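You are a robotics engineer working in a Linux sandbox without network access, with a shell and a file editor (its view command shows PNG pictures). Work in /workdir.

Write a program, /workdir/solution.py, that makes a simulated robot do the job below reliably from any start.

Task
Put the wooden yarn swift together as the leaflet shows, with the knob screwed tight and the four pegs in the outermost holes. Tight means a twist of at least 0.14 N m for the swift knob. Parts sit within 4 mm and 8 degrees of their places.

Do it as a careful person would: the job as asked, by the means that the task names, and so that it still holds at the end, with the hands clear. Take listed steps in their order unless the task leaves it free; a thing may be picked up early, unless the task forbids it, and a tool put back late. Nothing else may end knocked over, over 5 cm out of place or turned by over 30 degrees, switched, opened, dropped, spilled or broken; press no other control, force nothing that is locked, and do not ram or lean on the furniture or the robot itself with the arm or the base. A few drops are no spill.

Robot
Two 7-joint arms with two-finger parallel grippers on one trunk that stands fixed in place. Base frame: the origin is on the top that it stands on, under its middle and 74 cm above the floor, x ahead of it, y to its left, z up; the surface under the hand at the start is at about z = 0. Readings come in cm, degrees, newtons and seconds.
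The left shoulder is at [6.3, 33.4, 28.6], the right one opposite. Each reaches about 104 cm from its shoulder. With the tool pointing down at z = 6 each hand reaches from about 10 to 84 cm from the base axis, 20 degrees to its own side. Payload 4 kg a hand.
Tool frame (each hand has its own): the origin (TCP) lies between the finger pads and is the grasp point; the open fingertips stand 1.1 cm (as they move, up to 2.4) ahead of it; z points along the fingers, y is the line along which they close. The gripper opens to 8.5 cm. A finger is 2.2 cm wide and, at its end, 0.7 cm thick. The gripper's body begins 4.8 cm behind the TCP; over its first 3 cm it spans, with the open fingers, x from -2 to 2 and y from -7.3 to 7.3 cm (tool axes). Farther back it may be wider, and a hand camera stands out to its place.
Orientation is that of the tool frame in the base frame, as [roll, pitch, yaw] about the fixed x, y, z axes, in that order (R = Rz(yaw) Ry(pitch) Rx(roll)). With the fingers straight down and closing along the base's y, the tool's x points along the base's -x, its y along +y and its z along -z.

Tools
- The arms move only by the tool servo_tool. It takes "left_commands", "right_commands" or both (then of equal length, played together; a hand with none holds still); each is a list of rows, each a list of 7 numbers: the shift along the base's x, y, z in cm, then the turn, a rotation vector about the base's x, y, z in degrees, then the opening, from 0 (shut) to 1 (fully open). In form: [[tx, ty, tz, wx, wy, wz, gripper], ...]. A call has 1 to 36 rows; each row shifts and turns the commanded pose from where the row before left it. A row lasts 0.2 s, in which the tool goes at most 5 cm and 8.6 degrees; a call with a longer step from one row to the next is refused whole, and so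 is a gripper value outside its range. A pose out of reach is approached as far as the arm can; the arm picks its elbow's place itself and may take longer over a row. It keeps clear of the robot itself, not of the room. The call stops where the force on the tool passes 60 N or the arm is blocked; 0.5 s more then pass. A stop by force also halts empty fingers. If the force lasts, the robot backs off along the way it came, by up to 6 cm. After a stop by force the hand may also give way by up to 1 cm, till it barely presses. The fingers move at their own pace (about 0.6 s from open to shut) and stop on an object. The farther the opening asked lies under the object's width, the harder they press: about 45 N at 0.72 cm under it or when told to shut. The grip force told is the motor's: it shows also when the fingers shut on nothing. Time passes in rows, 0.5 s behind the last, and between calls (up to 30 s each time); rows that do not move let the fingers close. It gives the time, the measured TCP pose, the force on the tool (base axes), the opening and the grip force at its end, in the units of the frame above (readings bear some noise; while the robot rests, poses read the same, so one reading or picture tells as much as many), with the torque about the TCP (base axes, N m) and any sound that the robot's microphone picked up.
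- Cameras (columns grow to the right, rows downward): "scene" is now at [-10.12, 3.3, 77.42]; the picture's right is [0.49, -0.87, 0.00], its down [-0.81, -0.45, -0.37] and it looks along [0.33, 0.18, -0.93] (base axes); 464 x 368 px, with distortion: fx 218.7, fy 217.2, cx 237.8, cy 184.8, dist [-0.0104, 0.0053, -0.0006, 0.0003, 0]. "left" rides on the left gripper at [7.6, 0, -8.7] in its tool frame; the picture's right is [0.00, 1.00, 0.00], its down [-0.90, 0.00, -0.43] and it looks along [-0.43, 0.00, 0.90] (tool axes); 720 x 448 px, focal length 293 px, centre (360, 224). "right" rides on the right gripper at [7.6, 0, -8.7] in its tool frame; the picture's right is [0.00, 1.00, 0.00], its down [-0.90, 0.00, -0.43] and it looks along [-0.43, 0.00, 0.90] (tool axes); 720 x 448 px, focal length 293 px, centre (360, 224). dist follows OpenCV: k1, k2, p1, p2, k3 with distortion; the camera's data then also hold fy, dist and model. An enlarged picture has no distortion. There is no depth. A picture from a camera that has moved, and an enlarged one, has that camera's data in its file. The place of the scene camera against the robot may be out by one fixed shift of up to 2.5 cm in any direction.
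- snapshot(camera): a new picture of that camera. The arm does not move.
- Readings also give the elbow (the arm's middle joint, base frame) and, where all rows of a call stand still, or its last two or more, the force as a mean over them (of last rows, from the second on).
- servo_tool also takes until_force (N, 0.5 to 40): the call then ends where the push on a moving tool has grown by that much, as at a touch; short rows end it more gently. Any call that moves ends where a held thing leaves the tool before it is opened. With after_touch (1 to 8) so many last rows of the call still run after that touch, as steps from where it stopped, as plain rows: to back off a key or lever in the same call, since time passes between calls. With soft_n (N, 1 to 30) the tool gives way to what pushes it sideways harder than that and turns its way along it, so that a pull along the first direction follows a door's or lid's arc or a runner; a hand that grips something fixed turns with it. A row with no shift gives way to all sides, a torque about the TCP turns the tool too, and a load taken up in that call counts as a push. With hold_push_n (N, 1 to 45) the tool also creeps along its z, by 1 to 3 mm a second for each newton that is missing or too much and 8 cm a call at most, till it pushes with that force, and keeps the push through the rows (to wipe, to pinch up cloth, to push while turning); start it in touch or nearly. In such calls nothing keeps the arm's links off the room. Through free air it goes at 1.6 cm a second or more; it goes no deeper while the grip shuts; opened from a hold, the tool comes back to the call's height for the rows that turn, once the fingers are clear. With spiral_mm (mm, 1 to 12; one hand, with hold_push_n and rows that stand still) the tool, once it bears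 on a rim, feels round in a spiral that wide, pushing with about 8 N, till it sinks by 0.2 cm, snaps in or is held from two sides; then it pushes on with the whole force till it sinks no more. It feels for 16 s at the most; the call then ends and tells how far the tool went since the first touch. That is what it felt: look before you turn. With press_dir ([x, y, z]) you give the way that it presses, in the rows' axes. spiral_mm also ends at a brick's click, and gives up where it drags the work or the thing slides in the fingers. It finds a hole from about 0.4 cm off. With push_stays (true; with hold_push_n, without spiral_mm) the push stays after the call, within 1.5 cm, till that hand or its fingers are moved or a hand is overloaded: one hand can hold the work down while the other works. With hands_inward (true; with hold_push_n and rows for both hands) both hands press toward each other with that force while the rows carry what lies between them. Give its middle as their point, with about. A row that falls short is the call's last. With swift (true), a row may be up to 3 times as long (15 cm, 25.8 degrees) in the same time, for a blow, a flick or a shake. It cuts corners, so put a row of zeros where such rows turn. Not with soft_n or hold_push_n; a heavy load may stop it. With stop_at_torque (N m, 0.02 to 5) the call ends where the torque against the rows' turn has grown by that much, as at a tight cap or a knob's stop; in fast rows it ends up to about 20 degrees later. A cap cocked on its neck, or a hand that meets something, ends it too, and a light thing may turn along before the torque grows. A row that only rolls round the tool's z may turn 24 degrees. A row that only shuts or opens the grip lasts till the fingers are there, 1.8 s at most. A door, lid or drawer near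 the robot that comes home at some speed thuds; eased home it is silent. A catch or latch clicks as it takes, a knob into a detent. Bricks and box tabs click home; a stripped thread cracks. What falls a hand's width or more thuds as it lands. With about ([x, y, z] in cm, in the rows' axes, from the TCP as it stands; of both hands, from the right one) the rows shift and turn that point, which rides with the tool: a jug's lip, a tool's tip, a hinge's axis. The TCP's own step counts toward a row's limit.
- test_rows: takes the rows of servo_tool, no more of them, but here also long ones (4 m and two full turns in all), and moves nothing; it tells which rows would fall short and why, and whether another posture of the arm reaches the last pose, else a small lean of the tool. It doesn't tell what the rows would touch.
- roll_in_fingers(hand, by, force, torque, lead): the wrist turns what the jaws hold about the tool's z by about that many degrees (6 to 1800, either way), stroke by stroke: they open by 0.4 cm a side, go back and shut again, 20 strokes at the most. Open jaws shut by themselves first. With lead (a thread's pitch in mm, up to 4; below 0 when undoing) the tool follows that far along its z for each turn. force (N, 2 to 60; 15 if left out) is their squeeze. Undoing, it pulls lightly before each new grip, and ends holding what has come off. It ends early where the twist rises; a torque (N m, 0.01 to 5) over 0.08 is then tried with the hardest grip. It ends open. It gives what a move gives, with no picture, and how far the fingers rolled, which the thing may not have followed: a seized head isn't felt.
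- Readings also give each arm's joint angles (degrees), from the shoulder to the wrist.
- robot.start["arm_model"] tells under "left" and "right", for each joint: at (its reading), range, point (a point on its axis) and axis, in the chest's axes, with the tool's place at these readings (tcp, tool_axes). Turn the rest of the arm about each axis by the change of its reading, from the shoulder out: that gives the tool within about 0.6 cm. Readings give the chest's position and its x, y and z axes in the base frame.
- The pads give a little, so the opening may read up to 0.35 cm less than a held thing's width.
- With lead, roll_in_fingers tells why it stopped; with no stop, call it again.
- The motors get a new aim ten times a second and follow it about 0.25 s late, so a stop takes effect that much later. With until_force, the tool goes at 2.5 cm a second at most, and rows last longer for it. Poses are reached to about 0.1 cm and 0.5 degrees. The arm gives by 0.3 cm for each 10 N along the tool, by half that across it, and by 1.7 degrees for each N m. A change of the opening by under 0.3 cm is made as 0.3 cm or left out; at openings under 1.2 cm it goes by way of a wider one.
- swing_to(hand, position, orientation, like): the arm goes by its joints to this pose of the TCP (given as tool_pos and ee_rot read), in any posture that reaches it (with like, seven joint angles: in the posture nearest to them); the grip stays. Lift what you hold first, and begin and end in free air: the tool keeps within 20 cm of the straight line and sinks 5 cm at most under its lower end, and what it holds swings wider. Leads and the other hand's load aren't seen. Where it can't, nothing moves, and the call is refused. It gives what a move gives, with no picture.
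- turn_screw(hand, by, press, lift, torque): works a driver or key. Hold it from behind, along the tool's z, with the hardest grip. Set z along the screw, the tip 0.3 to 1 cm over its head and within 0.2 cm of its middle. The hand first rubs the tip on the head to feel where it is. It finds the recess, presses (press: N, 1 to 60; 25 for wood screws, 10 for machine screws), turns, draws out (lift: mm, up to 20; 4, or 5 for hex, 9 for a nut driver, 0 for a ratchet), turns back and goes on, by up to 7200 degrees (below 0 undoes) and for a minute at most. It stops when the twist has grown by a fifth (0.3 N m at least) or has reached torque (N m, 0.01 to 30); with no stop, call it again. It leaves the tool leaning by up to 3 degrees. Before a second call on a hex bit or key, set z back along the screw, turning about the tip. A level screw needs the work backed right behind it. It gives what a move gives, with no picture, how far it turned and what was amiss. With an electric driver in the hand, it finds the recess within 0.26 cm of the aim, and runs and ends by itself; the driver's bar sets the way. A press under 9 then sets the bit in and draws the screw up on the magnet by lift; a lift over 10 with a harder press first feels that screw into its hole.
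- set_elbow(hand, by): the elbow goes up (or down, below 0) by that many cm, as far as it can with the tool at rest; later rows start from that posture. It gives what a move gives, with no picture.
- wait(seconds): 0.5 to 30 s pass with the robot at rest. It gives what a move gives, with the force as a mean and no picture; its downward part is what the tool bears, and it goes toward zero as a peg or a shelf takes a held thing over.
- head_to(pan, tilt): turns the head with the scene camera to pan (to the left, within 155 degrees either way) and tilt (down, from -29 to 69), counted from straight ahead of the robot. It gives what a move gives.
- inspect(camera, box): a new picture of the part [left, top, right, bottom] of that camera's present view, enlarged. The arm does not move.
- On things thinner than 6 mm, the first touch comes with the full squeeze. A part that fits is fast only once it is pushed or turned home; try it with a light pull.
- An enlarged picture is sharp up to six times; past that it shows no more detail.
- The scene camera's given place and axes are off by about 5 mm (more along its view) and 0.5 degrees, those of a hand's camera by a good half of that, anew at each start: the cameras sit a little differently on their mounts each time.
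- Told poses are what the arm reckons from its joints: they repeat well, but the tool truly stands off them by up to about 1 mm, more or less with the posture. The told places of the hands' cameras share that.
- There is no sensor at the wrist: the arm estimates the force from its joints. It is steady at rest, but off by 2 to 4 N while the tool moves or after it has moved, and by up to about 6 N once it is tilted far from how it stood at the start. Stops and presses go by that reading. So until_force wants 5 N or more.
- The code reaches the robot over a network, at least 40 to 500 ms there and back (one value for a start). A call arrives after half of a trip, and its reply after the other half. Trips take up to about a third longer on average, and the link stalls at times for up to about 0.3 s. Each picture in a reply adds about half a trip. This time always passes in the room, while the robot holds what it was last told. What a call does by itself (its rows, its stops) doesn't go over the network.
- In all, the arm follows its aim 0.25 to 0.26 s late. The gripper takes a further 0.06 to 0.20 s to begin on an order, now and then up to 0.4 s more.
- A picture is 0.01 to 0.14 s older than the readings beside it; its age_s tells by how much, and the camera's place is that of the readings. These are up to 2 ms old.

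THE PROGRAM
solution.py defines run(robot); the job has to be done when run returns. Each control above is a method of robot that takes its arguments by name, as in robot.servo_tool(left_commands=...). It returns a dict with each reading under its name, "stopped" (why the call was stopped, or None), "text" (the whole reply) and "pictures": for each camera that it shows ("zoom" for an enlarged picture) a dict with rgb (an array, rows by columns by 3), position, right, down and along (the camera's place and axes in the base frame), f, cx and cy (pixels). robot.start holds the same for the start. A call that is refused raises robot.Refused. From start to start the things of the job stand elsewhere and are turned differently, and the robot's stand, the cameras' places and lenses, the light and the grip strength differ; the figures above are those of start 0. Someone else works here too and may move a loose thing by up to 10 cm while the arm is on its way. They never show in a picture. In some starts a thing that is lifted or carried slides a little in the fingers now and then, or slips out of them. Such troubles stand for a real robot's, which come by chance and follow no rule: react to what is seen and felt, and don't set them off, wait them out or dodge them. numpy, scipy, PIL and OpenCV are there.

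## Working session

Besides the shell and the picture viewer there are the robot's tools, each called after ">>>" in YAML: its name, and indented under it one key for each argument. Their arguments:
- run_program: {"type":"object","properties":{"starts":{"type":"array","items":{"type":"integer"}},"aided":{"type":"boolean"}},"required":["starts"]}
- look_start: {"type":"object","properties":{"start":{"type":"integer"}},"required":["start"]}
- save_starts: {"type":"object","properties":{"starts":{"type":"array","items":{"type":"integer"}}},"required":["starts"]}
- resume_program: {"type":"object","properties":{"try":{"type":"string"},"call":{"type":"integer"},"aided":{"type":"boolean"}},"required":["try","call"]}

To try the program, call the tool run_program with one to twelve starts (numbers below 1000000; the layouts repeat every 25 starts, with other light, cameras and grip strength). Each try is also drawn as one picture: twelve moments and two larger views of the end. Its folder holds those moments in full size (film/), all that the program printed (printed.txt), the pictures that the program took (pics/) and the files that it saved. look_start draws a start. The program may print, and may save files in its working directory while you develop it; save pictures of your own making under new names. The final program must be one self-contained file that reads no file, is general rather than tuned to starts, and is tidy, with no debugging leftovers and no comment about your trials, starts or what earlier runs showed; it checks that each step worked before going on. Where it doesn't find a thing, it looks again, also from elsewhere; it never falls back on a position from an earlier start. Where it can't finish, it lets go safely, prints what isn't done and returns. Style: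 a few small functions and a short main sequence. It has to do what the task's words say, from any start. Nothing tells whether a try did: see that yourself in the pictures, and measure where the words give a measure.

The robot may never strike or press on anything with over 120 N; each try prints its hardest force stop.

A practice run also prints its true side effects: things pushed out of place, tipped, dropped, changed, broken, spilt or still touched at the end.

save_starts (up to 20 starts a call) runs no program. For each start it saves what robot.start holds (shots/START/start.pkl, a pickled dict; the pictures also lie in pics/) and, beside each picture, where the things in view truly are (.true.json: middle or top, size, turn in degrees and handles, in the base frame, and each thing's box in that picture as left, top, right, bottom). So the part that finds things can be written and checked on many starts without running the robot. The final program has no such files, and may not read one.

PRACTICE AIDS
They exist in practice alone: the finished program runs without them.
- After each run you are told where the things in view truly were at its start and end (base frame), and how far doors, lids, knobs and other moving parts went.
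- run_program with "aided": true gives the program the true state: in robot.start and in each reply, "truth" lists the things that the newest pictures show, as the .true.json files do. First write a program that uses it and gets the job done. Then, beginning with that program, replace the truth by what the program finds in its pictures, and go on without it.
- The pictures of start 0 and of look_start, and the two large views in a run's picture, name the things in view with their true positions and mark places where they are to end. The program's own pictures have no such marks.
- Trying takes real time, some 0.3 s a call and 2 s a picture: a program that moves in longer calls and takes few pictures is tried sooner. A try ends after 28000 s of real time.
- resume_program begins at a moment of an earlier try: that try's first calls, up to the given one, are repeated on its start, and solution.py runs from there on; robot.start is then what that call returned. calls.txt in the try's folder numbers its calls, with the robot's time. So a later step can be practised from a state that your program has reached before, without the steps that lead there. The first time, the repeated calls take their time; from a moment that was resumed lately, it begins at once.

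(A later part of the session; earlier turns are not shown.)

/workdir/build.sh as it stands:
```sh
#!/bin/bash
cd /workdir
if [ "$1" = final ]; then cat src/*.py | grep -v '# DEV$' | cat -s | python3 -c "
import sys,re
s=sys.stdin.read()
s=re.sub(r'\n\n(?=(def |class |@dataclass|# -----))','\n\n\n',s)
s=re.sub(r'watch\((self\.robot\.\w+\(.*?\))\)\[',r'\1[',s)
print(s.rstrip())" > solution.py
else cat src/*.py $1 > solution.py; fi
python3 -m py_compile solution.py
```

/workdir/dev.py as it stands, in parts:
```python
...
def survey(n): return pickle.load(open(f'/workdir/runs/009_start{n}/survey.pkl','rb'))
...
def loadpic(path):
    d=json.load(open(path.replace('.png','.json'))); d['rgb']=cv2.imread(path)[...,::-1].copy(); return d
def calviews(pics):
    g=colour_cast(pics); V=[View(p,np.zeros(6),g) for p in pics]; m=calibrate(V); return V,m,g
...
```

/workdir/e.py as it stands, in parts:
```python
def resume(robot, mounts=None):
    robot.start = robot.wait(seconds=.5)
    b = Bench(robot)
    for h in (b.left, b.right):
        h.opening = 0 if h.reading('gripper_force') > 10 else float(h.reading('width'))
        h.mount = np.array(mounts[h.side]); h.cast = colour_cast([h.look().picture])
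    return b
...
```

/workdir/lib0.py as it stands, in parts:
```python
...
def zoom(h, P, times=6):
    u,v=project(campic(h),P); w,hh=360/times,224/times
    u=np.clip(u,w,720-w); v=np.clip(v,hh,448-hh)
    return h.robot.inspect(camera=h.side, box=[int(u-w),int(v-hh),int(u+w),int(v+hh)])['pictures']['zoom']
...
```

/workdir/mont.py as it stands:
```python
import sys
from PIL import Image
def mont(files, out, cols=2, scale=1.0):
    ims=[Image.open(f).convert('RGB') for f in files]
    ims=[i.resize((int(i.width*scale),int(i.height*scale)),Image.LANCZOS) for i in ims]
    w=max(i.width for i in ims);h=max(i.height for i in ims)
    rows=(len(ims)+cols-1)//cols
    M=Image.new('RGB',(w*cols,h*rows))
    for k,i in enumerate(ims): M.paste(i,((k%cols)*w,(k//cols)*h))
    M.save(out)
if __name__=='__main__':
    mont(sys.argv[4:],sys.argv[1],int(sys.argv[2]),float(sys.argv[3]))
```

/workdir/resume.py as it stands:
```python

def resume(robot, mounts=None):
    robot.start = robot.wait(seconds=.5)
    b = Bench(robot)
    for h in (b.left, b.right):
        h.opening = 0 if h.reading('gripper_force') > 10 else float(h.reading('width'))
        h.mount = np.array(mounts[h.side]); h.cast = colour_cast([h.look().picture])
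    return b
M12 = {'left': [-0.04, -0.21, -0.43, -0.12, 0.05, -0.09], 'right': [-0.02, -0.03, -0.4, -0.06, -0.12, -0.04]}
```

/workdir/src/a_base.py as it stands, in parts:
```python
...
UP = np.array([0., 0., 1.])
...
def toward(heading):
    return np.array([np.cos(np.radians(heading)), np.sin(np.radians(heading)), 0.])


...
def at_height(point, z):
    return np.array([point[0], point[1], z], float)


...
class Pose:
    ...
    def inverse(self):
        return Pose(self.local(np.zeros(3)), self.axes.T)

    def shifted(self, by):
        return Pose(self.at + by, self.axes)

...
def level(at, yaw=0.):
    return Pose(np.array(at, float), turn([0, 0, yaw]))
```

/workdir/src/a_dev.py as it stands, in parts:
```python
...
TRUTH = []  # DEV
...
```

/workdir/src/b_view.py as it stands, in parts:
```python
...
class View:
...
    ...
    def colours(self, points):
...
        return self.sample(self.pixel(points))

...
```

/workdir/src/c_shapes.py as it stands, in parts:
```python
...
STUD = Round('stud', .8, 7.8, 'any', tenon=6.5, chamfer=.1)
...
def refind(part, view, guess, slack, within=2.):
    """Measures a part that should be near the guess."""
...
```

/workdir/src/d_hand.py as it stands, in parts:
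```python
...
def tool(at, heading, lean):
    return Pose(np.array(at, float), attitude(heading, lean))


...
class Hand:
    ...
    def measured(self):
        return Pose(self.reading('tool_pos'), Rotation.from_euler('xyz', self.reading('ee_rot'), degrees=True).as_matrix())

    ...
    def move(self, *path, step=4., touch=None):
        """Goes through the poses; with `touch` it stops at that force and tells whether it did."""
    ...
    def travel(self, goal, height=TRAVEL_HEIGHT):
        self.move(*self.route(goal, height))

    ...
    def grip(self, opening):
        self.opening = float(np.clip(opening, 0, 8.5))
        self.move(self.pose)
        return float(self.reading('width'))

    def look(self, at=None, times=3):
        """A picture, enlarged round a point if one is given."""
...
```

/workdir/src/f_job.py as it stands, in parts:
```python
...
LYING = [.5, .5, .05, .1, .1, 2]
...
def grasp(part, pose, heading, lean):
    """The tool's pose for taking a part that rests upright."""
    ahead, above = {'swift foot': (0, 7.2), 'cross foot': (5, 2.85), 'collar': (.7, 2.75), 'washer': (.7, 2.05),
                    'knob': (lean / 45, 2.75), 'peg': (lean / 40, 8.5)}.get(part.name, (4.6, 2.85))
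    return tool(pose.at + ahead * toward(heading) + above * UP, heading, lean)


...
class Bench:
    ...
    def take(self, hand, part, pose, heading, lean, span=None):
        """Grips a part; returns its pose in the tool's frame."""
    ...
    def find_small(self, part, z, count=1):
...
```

```bash
cd /workdir; R=runs/014_start12; grep -v "^      [.(]" $R/log.txt | cut -c1-190 | tail -42; grep "stopped" $R/log.txt | cut -c1-130; python3 -c "
import pickle;print(pickle.load(open('$R/state.pkl','rb')))"; python3 mont.py pics/m.png 4 .5 $R/ov00[4-9].jpg $R/ov01[01].jpg
```

```text
left mount [-0.07 -0.04 -0.49  0.11  0.   -0.02] (np.float64(0.012080445015159924), [89, 111, 98, 104, 93, 143])
right mount [-0.01 -0.01 -0.36 -0.07 -0.12 -0.03] (np.float64(0.016676534648675023), [96, 95, 138, 92, 126, 142])
found leaflet [43.6 11.4  0. ] yaw 13.0 tilt 0.0 0.55 | true [52.7, 13.7, 13.3] yaw -77.0 tilt 0 z [0.0, 26.5]
found swift foot [16.25 14.77  0.01] yaw -91.9 tilt 0.0 0.96 0.89 | true [16.3, 14.7, 3.9] yaw -92.0 tilt 0 z [0.0, 7.8]
   refind swift foot [16.29 14.8  -0.01] yaw -91.9 tilt 0.0 0.97 0.87 [ 0.03  0.03 -0.01] | true [16.3, 14.7, 3.9] yaw -92.0 tilt 0 z [0.0, 7.8]
found cross foot [19.15 43.88  0.8 ] yaw 2.7 tilt 0.0 2 | true [19.2, 44.0, 1.9] yaw 2.0 tilt 180 z [0.8, 3.0]
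   refind cross foot [19.21 44.04  0.82] yaw 1.9 tilt 0.0 0.98 0.9 [0.06 0.16 0.02] | true [19.2, 44.0, 1.9] yaw 2.0 tilt 180 z [0.8, 3.0]
   carry spare 2.7 [[19.5, 43.5, 0.0], [25.5, 43.5, 0.0], [30.0, 37.5, 18.0], [25.5, 31.5, 30.0], [22.5, 25.5, 18.0], [18.0, 19.5, 0.0]]
   refind cross foot [17.97 19.07  9.8 ] yaw 0.1 tilt 0.5 0.95 0.97 [ 0.1  -0.01 -0.05] | true [17.9, 19.1, 10.9] yaw 0.0 tilt 180 z [9.8, 12.0]
   refind stud [17.87 15.48  0.  ] yaw 0.0 tilt 0.0 0.91 0.83 [-0.13 -0.02  0.  ] 
   pecks 2
   left -0.04
found collar [(np.float32(0.95), array([10.3, -8.2,  2.1]))]
   refind collar [10.25 -8.17  2.09] yaw 0.0 tilt 0.0 0.9 0.64 [-0.05  0.03 -0.01] | true [10.3, -8.3, 3.2] yaw -103.0 tilt 0 z [2.1, 4.3]
   refind collar [19.69 17.59  9.63] yaw 45.0 tilt 3.3 0.71 0.97 [-0.39 -0.29 -0.25] | true [19.8, 17.5, 11.0] yaw -114.0 tilt 0 z [9.9, 12.1]
   refind stud [17.81 15.61  0.  ] yaw -0.0 tilt 0.0 0.96 0.83 [-0.06  0.14  0.  ] 
   pecks 4
   left -0.05
found washer [(np.float32(0.98), array([  9.5, -16.2,   2.9]))]
   refind washer [  9.46 -16.18   2.89] yaw 0.0 tilt 0.0 0.98 0.88 [-0.04  0.02 -0.01] 
   refind washer [19.95 17.89  9.64] yaw 44.9 tilt 0.3 0.82 0.94 [-0.13 -0.03 -0.26] 
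   refind stud [17.77 15.76 -0.  ] yaw 0.0 tilt 0.0 0.93 0.83 [-0.04  0.14 -0.  ] 
   pecks 5
   left -0.23
found lower arm [18.86 51.03  0.83] yaw 1.9 tilt 0.0 2 | true [18.9, 51.0, 1.7] yaw 2.0 tilt 0 z [0.8, 2.6]
   refind lower arm [18.92 51.08  0.88] yaw 1.9 tilt 0.0 0.98 0.85 [0.06 0.06 0.06] | true [18.9, 51.0, 1.7] yaw 2.0 tilt 0 z [0.8, 2.6]
   carry spare 2.9 [[19.5, 51.0, 0.0], [19.5, 45.0, 0.0], [19.5, 39.0, -24.0], [22.5, 33.0, -48.0], [22.5, 27.0, -66.0], [22.5, 21.0, -72.0]]
   refind lower arm [21.24 15.62  9.77] yaw -90.0 tilt 0.4 0.84 1.0 [-0.02 -0.17 -0.07] | true [21.3, 15.7, 10.6] yaw -90.0 tilt 0 z [9.6, 11.6]
   refind stud [17.66 15.66  0.  ] yaw 0.0 tilt 0.0 0.86 0.9 [-0.11 -0.1   0.  ] 
   pecks 2
   left 0.05
found upper arm [18.68 57.67  0.82] yaw 2.0 tilt 0.0 1 | true [18.7, 57.6, 1.7] yaw 2.0 tilt 180 z [0.8, 2.6]
   refind upper arm [18.68 57.66  0.86] yaw 2.0 tilt 0.0 0.98 0.81 [ 0.01 -0.01  0.05] | true [18.7, 57.6, 1.7] yaw 2.0 tilt 180 z [0.8, 2.6]
   carry spare 1.0 [[18.0, 57.0, 0.0], [24.0, 52.5, 18.0], [30.0, 51.0, 18.0], [33.0, 45.0, 36.0], [33.0, 39.0, 36.0], [27.0, 33.0, 36.0], [21.0, 27.0, 30.0], [18.0, 21.0, 6.0]]
   refind upper arm [17.64 19.19  9.86] yaw -0.1 tilt 0.5 0.98 0.95 [ 0.09 -0.01 -0.02] | true [17.6, 19.2, 10.7] yaw 0.0 tilt 180 z [9.8, 11.6]
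   refind stud [17.74 15.72  0.  ] yaw -0.0 tilt 0.0 0.88 0.93 [0.08 0.06 0.  ] 
   pecks 3
   left -0.02
      . r  64.9 [17.94 15.58  7.36] q [ 43.  60. -64.  92.  58.  67. 106.] F [ 1.4 -0.1 -0.5] w 0.79 stopped in row 5 (right hand)
      . l  94.1 [22.77 15.43  8.58] q [ -9.  45. -60. 125.  29.  50. 109.] F [ 0.6 -0.7  0.4] w 4.39 stopped in row 17 (left hand)
      . l  97.0 [22.75 15.49  8.56] q [ -9.  45. -60. 125.  29.  50. 109.] F [ 1.3  0.4 -1. ] w 4.39 stopped in row 7 (left hand):
      . r  136.9 [18.48 16.24 10.59] q [ 55.  68. -41.  49.  18. 100. 140.] F [3.7 3.1 0.6] w 3.37 stopped in row 11 (right hand):
      . r  139.7 [18.44 16.33 10.65] q [ 55.  68. -41.  49.  18. 100. 140.] F [2.3 2.4 1. ] w 3.37 stopped in row 6 (right hand): 
      . r  144.4 [18.51 16.25  9.64] q [ 55.  69. -41.  50.  18.  99. 141.] F [2.6 0.2 0.6] w 3.37 stopped in row 16 (right hand):
      . r  147.3 [18.54 16.37  9.66] q [ 55.  69. -41.  49.  18.  99. 141.] F [ 1.7  0.5 -0.4] w 3.37 stopped in row 7 (right hand
      . r  187.8 [18.33 16.27  9.77] q [ 56.  70. -37.  45.  14. 103. 143.] F [2.6 2.6 0.7] w 4.39 stopped in row 11 (right hand):
      . r  190.8 [18.33 16.29  9.81] q [ 57.  70. -37.  45.  14. 103. 143.] F [ 3.8  1.  -0.2] w 4.39 stopped in row 7 (right hand
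      . r  193.6 [18.35 16.29  9.8 ] q [ 56.  70. -37.  45.  14. 103. 143.] F [ 3.8  1.3 -0.1] w 4.39 stopped in row 7 (right hand
      . r  196.3 [18.3  16.38  9.86] q [ 57.  70. -37.  45.  14. 103. 143.] F [3.  1.8 0.2] w 4.39 stopped in row 6 (right hand): 
      . r  199.3 [18.23 16.32  9.86] q [ 57.  70. -37.  45.  14. 103. 143.] F [ 2.9  2.1 -1.1] w 4.39 stopped in row 7 (right hand
      . l  239.5 [17.67 11.26  9.8 ] q [ 26.  54. -74. 121.  49.  77. 142.] F [ 3.  -0.7  0.4] w 3.4 stopped in row 17 (left hand)
      . l  242.3 [17.67 11.24  9.77] q [ 25.  54. -74. 121.  49.  77. 142.] F [1.6 0.4 0.9] w 3.4 stopped in row 6 (left hand): th
      . l  280.8 [22.27 15.65  8.82] q [-12.  49. -68. 126.  36.  53. 101.] F [ 0.9 -0.5 -1.3] w 3.4 stopped in row 16 (left hand)
      . l  283.8 [22.23 15.69  8.83] q [-12.  49. -68. 126.  36.  53. 101.] F [ 1.1  0.2 -0.3] w 3.4 stopped in row 7 (left hand):
      . l  286.6 [22.26 15.61  8.81] q [-12.  49. -68. 126.  36.  53. 101.] F [ 1.1  0.3 -0.9] w 3.4 stopped in row 6 (left hand):
{'foot': (array([17.73799335, 15.72352658,  0.        ]), array([[ 2.22044605e-16,  1.00000000e+00,  0.00000000e+00],
       [-1.00000000e+00,  2.22044605e-16, -0.00000000e+00],
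       [-0.00000000e+00,  0.00000000e+00,  1.00000000e+00]])), 'leaflet': (array([43.6, 11.4,  0. ]), array([[ 0.97437006, -0.22495105,  0.        ],
       [ 0.22495105,  0.97437006,  0.        ],
       [ 0.        ,  0.        ,  1.        ]])), 'left': (array([-0.07304681, -0.03671819, -0.49047121,  0.11156883,  0.00291852,
       -0.02050907]), array([4.60517025, 0.09328014, 0.0155526 ])), 'right': (array([-0.00531673, -0.00583361, -0.36394606, -0.06839575, -0.11875511,
       -0.03035332]), array([ 4.62169933,  0.06814886, -0.0051254 ]))}
```

View /workdir/pics/m.png

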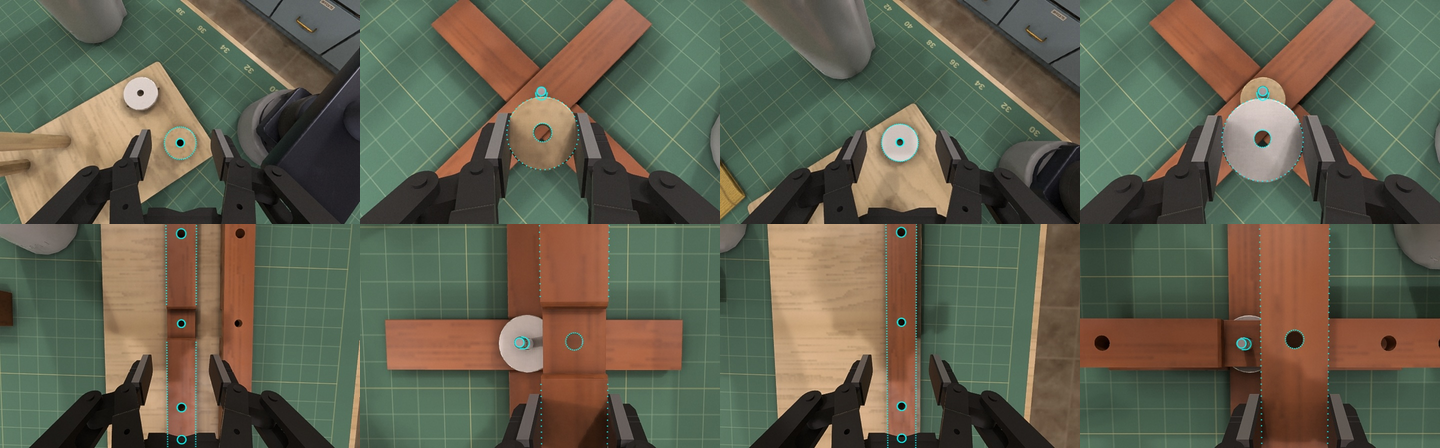

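```bash
cd /workdir; tail -1 runs/014_start12/calls.txt; cat >> resume.py <<'EOF'
M12 = {'left': [-0.07, -0.04, -0.49, 0.11, 0, -0.02], 'right': [-0.01, -0.01, -0.36, -0.07, -0.12, -0.03]}
def text(r): return ' | '.join(l for l in r['text'].split('\n') if not l.startswith(('left_', 'chest', 'head', 'right_elbow', 'right_joint', 'truth')))[:900]
EOF
cat > exp.py <<'EOF'

def run(robot):
    b = resume(robot, M12); hand = b.right; part = KNOB
    b.foot = level([17.74, 15.72, 0], -90)
    held = b.take(hand, KNOB, b.find_small(KNOB, 2.1)[0], 5, 15)
    spot = level([29, 2, 0], 45)
    hand.travel(spot.shifted(1.2 * UP) @ held.inverse(), 16)
    held = hand.pose.inverse() @ refind(KNOB, hand.look(spot.at, 2), hand.pose @ held, [.5, .05, .3, .3, 1, .3])
    hand.move(spot.shifted(-.1 * UP) @ held.inverse(), step=.15, touch=6)
    hand.grip(5)
    hand.move(hand.pose.shifted(4.5 * UP), grasp(KNOB, spot, 45, 0).shifted(4.5 * UP))
    pose = refind(KNOB, hand.look(), spot, LYING); pose = level(pose.at, 45)
    hand.move(grasp(KNOB, pose, 45, 0), step=.5, touch=10); hand.grip(0)
    held = hand.pose.inverse() @ pose
    above = level(b.foot.at + 9.3 * UP, 45)
    hand.travel(above.shifted(1.5 * toward(45)) @ held.inverse(), 13)
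    view = hand.look(above.at, 3)
    held = view.tool.inverse() @ refind(KNOB, view, view.tool @ held, [.5, .05, .3, .3, 1, .3]); print('held', held.at)
    stud = refind(STUD, view, level(b.foot.at), [.3, .3, .02, .1, .1, .1], within=.8)
    base = level(stud.at, 45) @ held.inverse()
    hand.move(base.shifted(9.3 * UP), base.shifted(8.2 * UP))
    print(hand.move(base.shifted(6.7 * UP), step=.08, touch=5), (hand.measured() @ held).at, text(hand.reply))
    v = hand.look(above.at, 2); print([t for t in TRUTH if 'knob' in t['name']])
    for k in range(4):
        r = hand.reply = robot.roll_in_fingers(hand='right', by=1080, force=20, torque=.2, lead=1.25)
        print(text(r)); v = hand.look(above.at, 2); print([t for t in TRUTH if 'knob' in t['name']])
EOF
cat resume.py exp.py > e.py; ./build.sh e.py
```

```text
155 299.2 s swing_to
```

>>> resume_program:
  try: "014_start12"
  call: 155
  aided: true

```text
start 12: the program crashed; ended at 322 s after 18 calls; force stops 0; side effects: none; picture: runs/015_start12/film.png
truly, at the start (base frame, cm): swift foot middle [16.3, 14.7, 3.9], turned -92.0 degrees; cross foot middle [19.2, 44.0, 1.9], turned 2.0 degrees; swift arm middle [18.9, 51.0, 1.7], turned 2.0 degrees; swift arm middle [18.7, 57.6, 1.7], turned 2.0 degrees; wooden collar middle [10.3, -8.3, 3.2], turned -103.0 degrees; nylon washer middle [9.5, -16.3, 3.2], turned -103.0 degrees; yarn peg middle [22.5, -11.1, 5.6], turned -103.0 degrees; yarn peg middle [27.8, -12.3, 5.6], turned -103.0 degrees; yarn peg middle [20.7, -18.9, 5.6], turned -103.0 degrees; yarn peg middle [26.0, -20.1, 5.6], turned -103.0 degrees; swift knob middle [16.5, -10.2, 3.0], turned -103.0 degrees; yarn swift leaflet middle [52.7, 13.7, 13.3], turned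 -77.0 degrees; long parts board middle [19.0, 50.6, 0.4], turned -88.0 degrees; peg rack board middle [17.7, -14.1, 1.5], turned -103.0 degrees
truly, at the end (base frame, cm): swift foot middle [17.7, 15.7, 3.9], turned -90.0 degrees; cross foot middle [17.7, 15.7, 1.1], turned 0.0 degrees; swift arm middle [17.7, 15.7, 5.8], turned -90.0 degrees; swift arm middle [17.7, 15.7, 5.8], turned 0.0 degrees; wooden collar middle [17.7, 15.7, 3.3], turned -113.0 degrees; nylon washer middle [17.7, 15.7, 4.6], turned -103.0 degrees; yarn peg middle [22.5, -11.1, 5.6], turned -103.0 degrees; yarn peg middle [27.8, -12.3, 5.6], turned -103.0 degrees; yarn peg middle [20.7, -18.9, 5.6], turned -103.0 degrees; yarn peg middle [26.0, -20.1, 5.6], turned -103.0 degrees; swift knob middle [28.7, 1.7, 0.9], turned -60.0 degrees; peg rack board middle [17.7, -14.1, 1.5], turned -103.0 degrees; long parts board middle [19.0, 50.6, 0.4], turned -88.0 degrees; yarn swift leaflet middle [52.7, 13.7, 13.3], turned -77.0 degrees
Traceback (most recent call last):
  File "solution.py", line 765, in run
    pose = refind(KNOB, hand.look(), spot, LYING); pose = level(pose.at, 45)
  File "solution.py", line 427, in refind
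    raise Trouble(f'the {part.name} is not where it should be')
<run_path>.Trouble: the knob is not where it should be
```

```bash
cd /workdir; R=runs/015_start12; grep -v "^      [(]" $R/log.txt | cut -c1-190 | tail -22; python3 mont.py pics/m.png 3 .66 $R/ov00[1-3].jpg
```

```text
      . r  302.8 [ 22.   -11.94  25.02] q [ -1.  36. -81. 105.  23.  87. 138.] F [ 1.   1.3 -1.5] w 6.17 
      . r  305.5 [27.01 -2.91 24.01] q [  3.  31. -64.  99.  14.  71. 101.] F [ 2.2 -0.1 -1.1] w 6.17 
found knob [(np.float32(0.95), array([ 16.5, -10.1,   2.1]))]
      . r  308.3 [ 16.76 -10.06   9.38] q [ 10.  36. -57. 129.  26.  41.  99.] F [ 1.1  0.1 -0.1] w 4.88 
   refind knob [ 16.52 -10.11   2.1 ] yaw 0.0 tilt 0.0 0.96 0.78 [ 0.02 -0.01 -0.  ] | true [16.5, -10.2, 3.0] yaw -103.0 tilt 0 z [2.1, 3.9]
      . r  309.4 [ 16.84 -10.05   8.8 ] q [ 11.  37. -56. 130.  28.  40.  98.] F [ 2.8  1.9 -0.2] w 4.88 
      . r  311.9 [ 16.83 -10.02   4.84] q [ 17.  42. -48. 132.  34.  32.  94.] F [ 3.1  0.4 -0.4] w 4.88 
      . r  313.0 [ 16.84 -10.02   4.86] q [ 17.  42. -48. 132.  34.  32.  94.] F [ 3.1  0.4 -0.4] w 3.0 
      . r  316.4 [29.17  2.25  3.99] q [ 24.  60. -56.  94.  44.  68. 132.] F [ 0.9  0.6 -1.1] w 3.0 
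   refind knob [29.08  2.26  0.8 ] yaw 45.0 tilt 0.6 0.66 0.81 [ 0.08  0.26 -0.4 ] | true [28.9, 2.0, 2.2] yaw -62.0 tilt 2 z [1.2, 3.2]
      . r  318.9 [29.08  1.96  3.06] q [ 24.  61. -55.  94.  45.  68. 132.] F [ 0.4  1.8 -1.2] w 3.0 
      . r  320.2 [29.09  1.97  3.07] q [ 24.  61. -55.  94.  45.  68. 132.] F [ 0.4  1.8 -1. ] w 5.02 
      . r  321.7 [28.94  1.98  7.25] q [ 21.  48. -56. 109.  52.  53. 121.] F [ 2.1 -0.5  0. ] w 5.02 
   refind knob [28.31  1.54 -0.  ] yaw 45.0 tilt 0.0 0.13 0.35 [-0.69 -0.46 -0.  ] | true [28.7, 1.7, 0.9] yaw -60.0 tilt 0 z [0.0, 1.8]
```

View /workdir/pics/m.png

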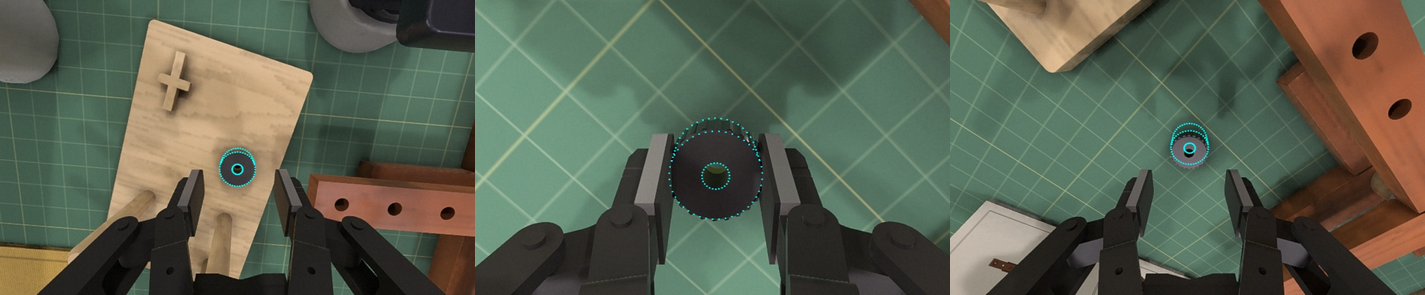

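```bash
cd /workdir; cat > t6.py <<'EOF'
from dev import *
def radius(v,c,z,r0,r1):
    c=at_height(c,z)
    for it in range(3):
        a=np.radians(np.arange(0,360,6)); d=np.c_[np.cos(a),np.sin(a),0*a]; rr=np.arange(r0,r1,.005)
        pr=v.colours(c+d[:,None]*rr[None,:,None])*[1,1.5,1]; s=np.linalg.norm(pr[:,12:]-pr[:,:-12],axis=-1); s=np.nan_to_num(s)
        r=rr[6:-6][s.argmax(1)]
        f=least_squares(lambda p:p[0]+d[:,:2]@p[1:]-r,[np.median(r),0,0],loss='cauchy',f_scale=.02).x; c=c+[f[1],f[2],0]
    return round(float(f[0]),3)
for n in (25,27,28,29,30,31,32):
    d=survey(n); T=d['truth0']
    V,m,g=calviews([d['right',i][0] for i in range(4)]); v=View(d['rack',2][0],m,g)
    print(n,[(radius(v,T[k][0]['centre'],T[k][0]['foot_top_z'][1],r-.3,r+.3),radius(v,T[k][0]['centre'],T[k][0]['foot_top_z'][1],.25,.7)) for k,r in (('wooden collar',1.8),('nylon washer',2.2),('swift knob',1.55))])
m=np.array([-0.01,-0.01,-0.36,-0.07,-0.12,-0.03])
Z=sorted(glob.glob('runs/014_start12/pics/*zoom.png'))
v=View(loadpic(Z[1]),m,0); print(v.f,v.middle,v.eye,'collar',radius(v,[19.7,17.6],12.1,1.5,2.1),radius(v,[19.7,17.6],12.1,.25,.7),'stud',radius(v,[17.81,15.61],7.8,.15,.38))
v=View(loadpic(Z[2]),m,0); print('washer',radius(v,[19.95,17.89],10.4,1.9,2.5),radius(v,[19.95,17.89],10.4,.25,.7))
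EOF
python3 t6.py
```

```text
25 [(1.787, 0.402), (2.219, 0.389), (1.549, 0.297)]
27 [(1.79, 0.394), (2.213, 0.405), (1.549, 0.285)]
28 [(1.775, 0.423), (2.213, 0.434), (1.543, 0.33)]
29 [(1.788, 0.369), (2.217, 0.377), (1.55, 0.361)]
30 [(1.779, 0.431), (2.196, 0.435), (1.547, 0.313)]
31 [(1.781, 0.408), (2.204, 0.417), (1.548, 0.289)]
32 [(1.779, 0.417), (2.209, 0.416), (1.538, 0.4)]
498.2 [360.9 173.8] [20.   17.81 24.53] collar 1.784 0.444 stud 0.304
washer 2.161 0.434
```

```bash
cd /workdir && ls && cat build.sh && wc -l src/* && cat src/a_base.py src/a_dev.py src/b_view.py
```

```text
__pycache__
build.sh
dev.py
e.py
exp.py
kin.py
lib0.py
mont.py
pics
resume.py
runs
shots
solution.py
src
start0
t1.py
t2.py
t3.py
t4.py
t5.py
t6.py
t7.py
#!/bin/bash
cd /workdir
if [ "$1" = final ]; then cat src/*.py | grep -v '# DEV$' | cat -s | python3 -c "
import sys,re
s=sys.stdin.read()
s=re.sub(r'\n\n(?=(def |class |@dataclass|# -----))','\n\n\n',s)
s=re.sub(r'watch\((self\.robot\.\w+\(.*?\))\)\[',r'\1[',s)
print(s.rstrip())" > solution.py
else cat src/*.py $1 > solution.py; fi
python3 -m py_compile solution.py
   74 src/a_base.py
   17 src/a_dev.py
  110 src/b_view.py
  228 src/c_shapes.py
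  116 src/d_hand.py
   42 src/e_plan.py
  155 src/f_job.py
  742 total
"""Puts the tabletop yarn swift together.  Lengths are in cm, angles in degrees, all in the base frame."""
import re
from dataclasses import dataclass

import cv2
import numpy as np
from scipy.ndimage import grey_erosion
from scipy.optimize import least_squares
from scipy.spatial.transform import Rotation

UP = np.array([0., 0., 1.])


class Trouble(Exception):
    """A step did not go as it should."""


def toward(heading):
    return np.array([np.cos(np.radians(heading)), np.sin(np.radians(heading)), 0.])


def bearing(vector):
    return np.degrees(np.arctan2(vector[1], vector[0]))


def wrap(angle, period=360):
    return (angle + period / 2) % period - period / 2


def at_height(point, z):
    return np.array([point[0], point[1], z], float)


def turn(rotvec):
    return Rotation.from_rotvec(rotvec, degrees=True).as_matrix()


def attitude(heading, lean):
    """The tool pointing down, its wrist leaning toward the heading and its camera on the far side."""
    return turn([0, 0, heading]) @ turn([0, lean, 0]) @ np.diag([-1., 1., -1.])


@dataclass
class Pose:
    at: np.ndarray
    axes: np.ndarray

    def place(self, points):
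        return self.at + np.asarray(points, float) @ self.axes.T

    def local(self, points):
        return (np.asarray(points, float) - self.at) @ self.axes

    def __matmul__(self, other):
        return Pose(self.place(other.at), self.axes @ other.axes)

    def inverse(self):
        return Pose(self.local(np.zeros(3)), self.axes.T)

    def shifted(self, by):
        return Pose(self.at + by, self.axes)

    @property
    def yaw(self):
        return bearing(self.axes[:, 0])

    @property
    def tilt(self):
        return np.degrees(np.arccos(np.clip(self.axes[2, 2], -1, 1)))


def level(at, yaw=0.):
    return Pose(np.array(at, float), turn([0, 0, yaw]))


LOG = open('log.txt', 'w') if 'NOLOG' not in globals() else None  # DEV
np.set_printoptions(precision=2, suppress=True, linewidth=220)  # DEV
TRUTH = []  # DEV
def note(*a): print(*a, file=LOG, flush=True)  # DEV
def trail(h, tag=''): note('      .', h.side[0], tag, h.reply['clock'], h.reading('tool_pos'), 'q', np.rint(h.reading('joint angles')), 'F', h.reading('wrist_force'), 'w', h.reading('width'), h.reply['stopped'] or '', *[(k, v) for k, v in h.reply.items() if 'out of' in k or 'sound' in k or 'hear' in k])  # DEV
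def watch(r): TRUTH[:] = r.get('truth') or []; return r  # DEV
def true(name, pose): ts = [t for t in TRUTH if name.split()[-1] in t['name']]; return '' if not ts else '| true %s yaw %s tilt %s z %s' % tuple(min(ts, key=lambda t: np.linalg.norm(pose.at[:2] - t['centre'][:2]))[k] for k in ('centre', 'yaw', 'tilt', 'foot_top_z'))  # DEV
def tell(tag, part, pose, *a): note(tag, part.name, pose.at, 'yaw %.1f tilt %.1f' % (pose.yaw, pose.tilt), *[np.round(v, 2) for v in a], true(part.name, pose))  # DEV
SHOTS = []  # DEV
def overlay(view, part, pose):  # DEV
    if LOG is None: return  # DEV
    if not SHOTS or SHOTS[-1][0] is not view: SHOTS.append((view, np.ascontiguousarray(view.picture['rgb'][..., ::-1])))  # DEV
    for p in view.pixel(pose.place(part.edges(pose.local(view.eye))[:, :3])):  # DEV
        if abs(p).max() < 3000: cv2.circle(SHOTS[-1][1], tuple(np.int32(np.rint(p * 16)).tolist()), 10, (255, 255, 0), -1, cv2.LINE_AA, 4)  # DEV
    cv2.imwrite('ov%03d.jpg' % len(SHOTS), SHOTS[-1][1]); note('      (ov%03d)' % len(SHOTS))  # DEV
    if len(SHOTS) > 1: SHOTS[-2] = None  # DEV

# ---------------------------------------------------------------- pictures

CAMERA = Pose(np.array([7.64, 0, -8.7]), turn([0, -25.47, 0]) @ turn([0, 0, 90]))


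class View:
    """A hand camera's picture; `mount` corrects the told place and axes, `cast` the colours."""

    def __init__(self, picture, mount, cast):
        self.picture = picture
        self.tint = np.float32(tint(picture) - cast)
        self.f, self.middle = picture['f'], np.array([picture['cx'], picture['cy']])
        axes = Rotation.from_matrix(np.column_stack([picture[k] for k in ('right', 'down', 'along')])).as_matrix()
        self.told = Pose(np.array(picture['position']), axes)
        self.tool = self.told @ CAMERA.inverse()
        self.remount(mount)

    def remount(self, mount):
        self.eye, self.axes = self.told.place(mount[:3]), self.told.axes @ turn(mount[3:])

    def pixel(self, points):
        d = (np.asarray(points, float) - self.eye) @ self.axes
        return self.middle + self.f * d[..., :2] / np.maximum(d[..., 2:], 1e-3)

    def on_level(self, pixels, z):
        xy = (np.asarray(pixels, float) - self.middle) / self.f
        ray = np.concatenate([xy, np.ones_like(xy[..., :1])], -1) @ self.axes.T
        return self.eye + ray * (z - self.eye[2]) / ray[..., 2:]

    def colours(self, points):
        """The colours at a 2-D array of points; NaN outside the picture."""
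        return self.sample(self.pixel(points))

    def sample(self, pixels):
        return cv2.remap(self.tint, np.float32(pixels), None, cv2.INTER_LINEAR, borderValue=(np.nan,) * 3)


def grid(centre, half, step):
    """A level square of points round the centre, indexed [x, y]."""
    ticks = np.arange(-round(half / step), round(half / step) + 1) * step
    x, y = np.meshgrid(ticks, ticks, indexing='ij')
    return np.asarray(centre, float) + np.stack([x, y, 0 * x], -1)


def tint(picture):
    """Each pixel's lightness, redness and yellowness, as logarithms."""
    r, g, b = np.moveaxis(np.asarray(picture['rgb'], np.float32) + 8, -1, 0)
    return np.log(np.dstack([(r + g + b) / 3, r / g, g / b]))


def colour_cast(pictures):
    """What to take off the tints so that the green mat gets its known colour."""
    tints = np.concatenate([tint(p)[::4, ::4].reshape(-1, 3) for p in pictures])
    return np.median(tints[tints[:, 1] < -.1], 0) - [0, -.35, .17]


def looks(tints, colour):
    light, red, yellow = np.moveaxis(tints, -1, 0)
    grey = (np.abs(red) < .2) & (yellow < .12)
    return {'any': np.isfinite(light),
            'green': red < -.18,
            'red': red > .28,
            'tan': (red > -.15) & (red < .28) & (yellow > .1) & (yellow < .55) & (light > -.6),
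            'white': grey & (light > -.15),
            'black': grey & (light < 0)}[colour]


def mat_matches(first, second, step=.08, patch=18, reach=12):
    """Pairs of pixels in two views that show the same spot of the mat."""
    points = grid(at_height((first.eye + second.eye) / 2, 0), 26, step)
    flats = [view.colours(points) for view in (first, second)]
    clear = cv2.morphologyEx(np.uint8(looks(flats[0], 'green') & looks(flats[1], 'green')), cv2.MORPH_CLOSE, np.ones((5, 5)))
    clear = cv2.erode(clear, np.ones((2 * (patch + reach) + 1,) * 2), borderValue=0)
    a, b = (np.nan_to_num(flat[..., 0]) for flat in flats)
    a, b = (cv2.GaussianBlur(m, None, 1.) - cv2.GaussianBlur(m, None, 5.) for m in (a, b))
    pairs = []
    for i, j in np.argwhere(clear[::25, ::25]) * 25:
        wide = patch + reach
        score = cv2.matchTemplate(b[i - wide:i + wide + 1, j - wide:j + wide + 1],
                                  a[i - patch:i + patch + 1, j - patch:j + patch + 1], cv2.TM_CCOEFF_NORMED)
        u, v = np.unravel_index(score.argmax(), score.shape)
        if score[u, v] > .6 and 0 < u < 2 * reach and 0 < v < 2 * reach:
            shift = [u - reach + summit(*score[u - 1:u + 2, v]), v - reach + summit(*score[u, v - 1:v + 2]), 0]
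            pairs.append([first.pixel(points[i, j]), second.pixel(points[i, j] + step * np.array(shift))])
    return np.reshape(pairs, (-1, 2, 2))


def summit(before, peak, after):
    """Where a parabola through three evenly spaced values peaks, counted from the middle one."""
    return (after - before) / np.maximum(2 * (2 * peak - before - after), 1e-6)


def calibrate(views):
    """The mount correction that makes the mat's pattern agree between the views."""
    matches = [(a, b, mat_matches(a, b)) for i, a in enumerate(views) for b in views[:i]]
    if sum(len(pairs) for _, _, pairs in matches) < 40:
        raise Trouble('too little of the mat is in view to check the camera')

    def misfit(mount):
        for view in views:
            view.remount(mount)
        gaps = [(a.on_level(p[:, 0], 0) - b.on_level(p[:, 1], 0))[:, :2].ravel() for a, b, p in matches]
        return np.concatenate(gaps + [.1 * mount])

    fit = least_squares(misfit, np.zeros(6), loss='soft_l1', f_scale=.05)
    misfit(fit.x)
    calibrate.debug = (np.median(np.abs(fit.fun)), [len(p) for _, _, p in matches])
    return fit.x
```

```bash
cd /workdir && cat src/c_shapes.py
```

```text
# ---------------------------------------------------------------- the parts' shapes

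def line(start, end, spacing=.4):
    """Points along a straight edge, each followed by the edge's direction."""
    start, end = np.array(start, float), np.array(end, float)
    length = np.linalg.norm(end - start)
    points = np.linspace(start, end, max(3, int(length / spacing)))
    return np.hstack([points, np.tile((end - start) / length, (len(points), 1))])


def arc(radius, z, x=0., middle=0., spread=180.):
    count = max(4, int(spread / 180 * (20 + 16 * radius)))
    a = np.radians(middle + spread * ((2 * np.arange(count) + 1) / count - 1))
    return np.column_stack([x + radius * np.cos(a), radius * np.sin(a), z + 0 * a, -np.sin(a), np.cos(a), 0 * a])


@dataclass
class Bar:
    """A notched bar along x; the origin is the middle of its underside."""
    name: str
    length: float
    width: float
    height: float
    bores: tuple
    notch_up: bool
    colour = 'red'

    def edges(self, eye):
        a, b, notch = self.length / 2, self.width / 2, self.width / 2 + .5
        found = []
        for side in (-1, 1):
            z = 0 if side * eye[1] > b else self.height
            gap = notch if self.notch_up == (z > 0) else .1
            found += [line([end * gap, side * b, z], [end * (a - .2), side * b, z], .3) for end in (-1, 1)]
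            z = 0 if side * eye[0] > a else self.height
            found.append(line([side * a, .2 - b, z], [side * a, b - .2, z], .15))
        for x, radius in self.bores:
            found.append(arc(radius, self.height / 2 if self.notch_up and x == 0 else self.height, x))
        return np.vstack(found)

    def skin(self):
        return np.vstack([line([.4 - self.length / 2, y, self.height], [self.length / 2 - .4, y, self.height])[:, :3]
                          for y in (.7 - self.width / 2, self.width / 2 - .7)])

    def mark(self):
        """The round feature at the bar's middle."""
        if not self.bores:
            return STUD
        return Round('bore', 2 * self.bores[0][1], self.height / (2 if self.notch_up else 1), 'any')


@dataclass
class Round:
    """A turned part about z, with a bore through it or a thinner tenon under it; the origin is at its bottom."""
    name: str
    width: float
    height: float
    colour: str
    bore: float = 0.
    tenon: float = 0.
    chamfer: float = 0.

    def edges(self, eye):
        radius, low, high = self.width / 2, self.tenon, self.height - self.chamfer
        facing, away = bearing(eye), np.hypot(*eye[:2])
        spread = np.degrees(np.arccos(radius / away)) if away > radius else 0
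        found = []
        if self.chamfer and eye[2] > high:
            found.append(arc(radius - self.chamfer, self.height))
        for z, open_to_view in ((high, eye[2] > high), (low, eye[2] < low)):
            if open_to_view and not self.chamfer:
                found += [arc(radius, z)] + ([arc(self.bore, z)] if self.bore else [])
            elif spread > 30 and not open_to_view:
                found.append(arc(radius, z, middle=facing, spread=spread))
        if spread > 50 and high - low > 1:
            rims = [radius * toward(facing + side * spread) for side in (-1, 1)]
            found += [line(rim + (low + .2) * UP, rim + (high - .2) * UP, .25) for rim in rims]
        return np.vstack(found)

    def skin(self):
        return arc((self.width / 2 + self.bore) / 2, self.height)[:, :3]

    def mark(self):
        return self


class Leaflet:
    """The standing leaflet, seen by its front bottom edge; the origin is that edge's middle and x points into it."""
    name, colour = 'leaflet', 'white'
    length, width, height, slope = 19.3, 42., 0., .36

    def edges(self, eye):
        return line([0, -self.width / 2, 0], [0, self.width / 2, 0])

    def skin(self):
        return np.vstack([line([x, -self.width / 2, 0], [x, self.width / 2, 0])[:, :3] for x in (.5, 1.)])


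LEAFLET = Leaflet()
BORE, PEG_REACH = .46, 18.
ARM_BORES = ((0, BORE),) + tuple((side * x, .52) for side in (-1, 1) for x in (10., 14., PEG_REACH))
FOOT = Bar('swift foot', 26., 4.4, 2.2, (), True)
CROSS_FOOT = Bar('cross foot', 26., 4.4, 2.2, ((0, BORE),), False)
LOWER_ARM = Bar('lower arm', 40., 3.4, 1.8, ARM_BORES, True)
UPPER_ARM = Bar('upper arm', 40., 3.4, 1.8, ARM_BORES, False)
COLLAR = Round('collar', 3.6, 2.2, 'tan', bore=BORE)
WASHER = Round('washer', 4.4, .5, 'white', bore=BORE)
KNOB = Round('knob', 3.1, 1.8, 'black', bore=BORE)
STUD = Round('stud', .8, 7.8, 'any', tenon=6.5, chamfer=.1)
PEG_HOLE = Round('peg hole', 1.04, 0., 'any')
PEG = Round('peg', 1.6, 10.1, 'tan', tenon=1.6, chamfer=.2)


# ---------------------------------------------------------------- finding and measuring

def edge_field(flat):
    """How clearly and which way each spot of a top view is an edge, as a complex number with the angle doubled."""
    channels = cv2.GaussianBlur(flat, None, .8)
    gx, gy = np.gradient(channels, axis=(0, 1))
    return np.nan_to_num((gx + 1j * gy) ** 2).sum(-1) / (np.nan_to_num(gx ** 2 + gy ** 2).sum(-1) + .012 ** 2)


def stamp(image, points, weights, step):
    """The weighted mean of the image over a pattern of points, for each place of the pattern."""
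    cells = np.rint(points[:, :2] / step).astype(int)
    half = np.abs(cells).max(0)
    kernel = np.zeros(2 * half + 1, np.float32)
    np.add.at(kernel, tuple((cells + half).T), weights / len(points))
    return cv2.filter2D(np.float32(image), -1, kernel, borderType=cv2.BORDER_CONSTANT)


def search(part, views, centre, half, stances, count=1, allowed=None):
    """The best places, as (score, pose), where the part's outline and colour show in the views.

    The stances are the heights and attitudes to try, given as poses over the base frame's origin.
    """
    step = min(.1, part.width / 16) if isinstance(part, Round) else .2
    fields, best, which = {}, -1., 0
    for index, stance in enumerate(stances):
        edges = part.edges(stance.local(stance.place(part.height / 2 * UP) + 40 * UP))
        points, along = stance.place(edges[:, :3]), edges[:, 3:] @ stance.axes.T
        z = round(np.median(points[:, 2]), 1)
        if z not in fields:
            flats = [view.colours(grid(at_height(centre, z), half, step)) for view in views]
            seen = np.maximum(sum(np.isfinite(flat[..., 0]) for flat in flats), min(2, len(views)))
            fields[z] = (sum(map(edge_field, flats)) / seen, sum(looks(flat, part.colour) for flat in flats) / seen)
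        field, coloured = fields[z]
        across = -np.exp(2j * np.arctan2(along[:, 1], along[:, 0]))
        score = stamp(field.real, points, across.real, step) + stamp(field.imag, points, across.imag, step)
        score *= stamp(coloured, stance.place(part.skin()), 1., step)
        which, best = np.where(score > best, index, which), np.maximum(score, best)
    spots, found = grid(at_height(centre, 0), half, step), []
    if allowed:
        best[~allowed(spots)] = -1
    for _ in range(count):
        cell = np.unravel_index(best.argmax(), best.shape)
        pose = stances[which[cell]].shifted(spots[cell])
        found.append((best[cell], pose))
        near = np.abs(pose.local(spots))[..., :2] < [getattr(part, 'length', 2 * part.width) / 2, part.width]
        best[near.all(-1)] = -1
    return found


def trace(part, view, pose, reach):
    """For each edge point, the strongest edge across it in the picture: (point, pixel, normal, cm per pixel)."""
    edges = part.edges(pose.local(view.eye))
    points = pose.place(edges[:, :3])
    pixels = view.pixel(points)
    tangent = view.pixel(pose.place(edges[:, :3] + .01 * edges[:, 3:])) - pixels
    normal = tangent[:, ::-1] * [1, -1] / (np.linalg.norm(tangent, axis=1, keepdims=True) + 1e-9)
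    scale = (points - view.eye) @ view.axes[:, 2] / view.f
    stride = np.maximum(reach / scale, 1.5) / 8
    probes = pixels[:, None] + (stride[:, None] * np.arange(-10, 11))[..., None] * normal[:, None]
    profile = sum(view.sample(probes + k * normal[:, None, ::-1] * [1, -1]) for k in (-1, 0, 1)) / 3
    profile *= (.4, 2., 1.) if part.colour == 'red' else (1., 1., .7)
    strength = np.linalg.norm(profile[:, 4:] - profile[:, :-4], axis=-1)
    inside = np.isfinite(strength).all(1) & (scale > 0)
    strength = np.nan_to_num(strength)
    peak = strength.argmax(1)
    rows, mid = np.arange(len(peak)), np.clip(peak, 1, 15)
    offset = stride * (mid - 8 + np.clip(summit(*(strength[rows, mid + k] for k in (-1, 0, 1))), -1, 1))
    good = inside & (peak == mid) & (strength[rows, mid] > .025)
    return [m[good] for m in (edges[:, :3], pixels + offset[:, None] * normal, normal, scale)], inside.sum()


def measure(part, views, guess, slack, reaches=(.4, .25, .12, .08)):
    """Fits the part's edges to the views; returns its pose and the share of the edges in view that agree.

    The slack tells how far the pose may be from the guess: three shifts and three turns, in the part's own axes.
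    """
    slack = np.array(slack, float)

    def moved(by):
        by = by * slack
        pivot = part.height * UP
        return guess @ Pose(by[:3] + pivot - turn(by[3:]) @ pivot, turn(by[3:]))

    def misses(by):
        pose = moved(by)
        return np.concatenate([((view.pixel(pose.place(points)) - pixels) * normal).sum(1) * scale
                               for view, ((points, pixels, normal, scale), _) in zip(views, traces)])

    by = np.zeros(6)
    for reach in reaches:
        traces = [trace(part, view, moved(by), reach) for view in views]
        miss = misses(by)
        slope = np.column_stack([(misses(by + .01 * e) - miss) / .01 for e in np.eye(6)])
        noise = 1.2 * np.concatenate([scale for (_, _, _, scale), _ in traces])
        change = np.zeros(6)
        for _ in range(8):
            weighted = slope.T / (1 + (4 * (miss + slope @ change) / reach) ** 2) / noise ** 2
            change = -np.linalg.solve(weighted @ slope + np.eye(6), weighted @ miss + by)
        by = by + change
    return moved(by), np.sum(np.abs(misses(by)) < .06) / max(1, sum(total for _, total in traces))


def refind(part, view, guess, slack, within=2.):
    """Measures a part that should be near the guess."""
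    score, pose = search(part.mark(), [view], guess.at, within + 2.5, [Pose(guess.at[2] * UP, guess.axes)],
                         allowed=lambda spots: np.linalg.norm((spots - guess.at)[..., :2], axis=-1) < within)[0]
    pose, share = measure(part, [view], pose, slack, reaches=(.3, .15, .1, .06) if part.width > 2 else (.12, .08, .05))
    tell('   refind', part, pose, score, share, pose.at - guess.at)  # DEV
    overlay(view, part, pose)  # DEV
    if score < .4 or share < .3:
        raise Trouble(f'the {part.name} is not where it should be')
    return pose
```

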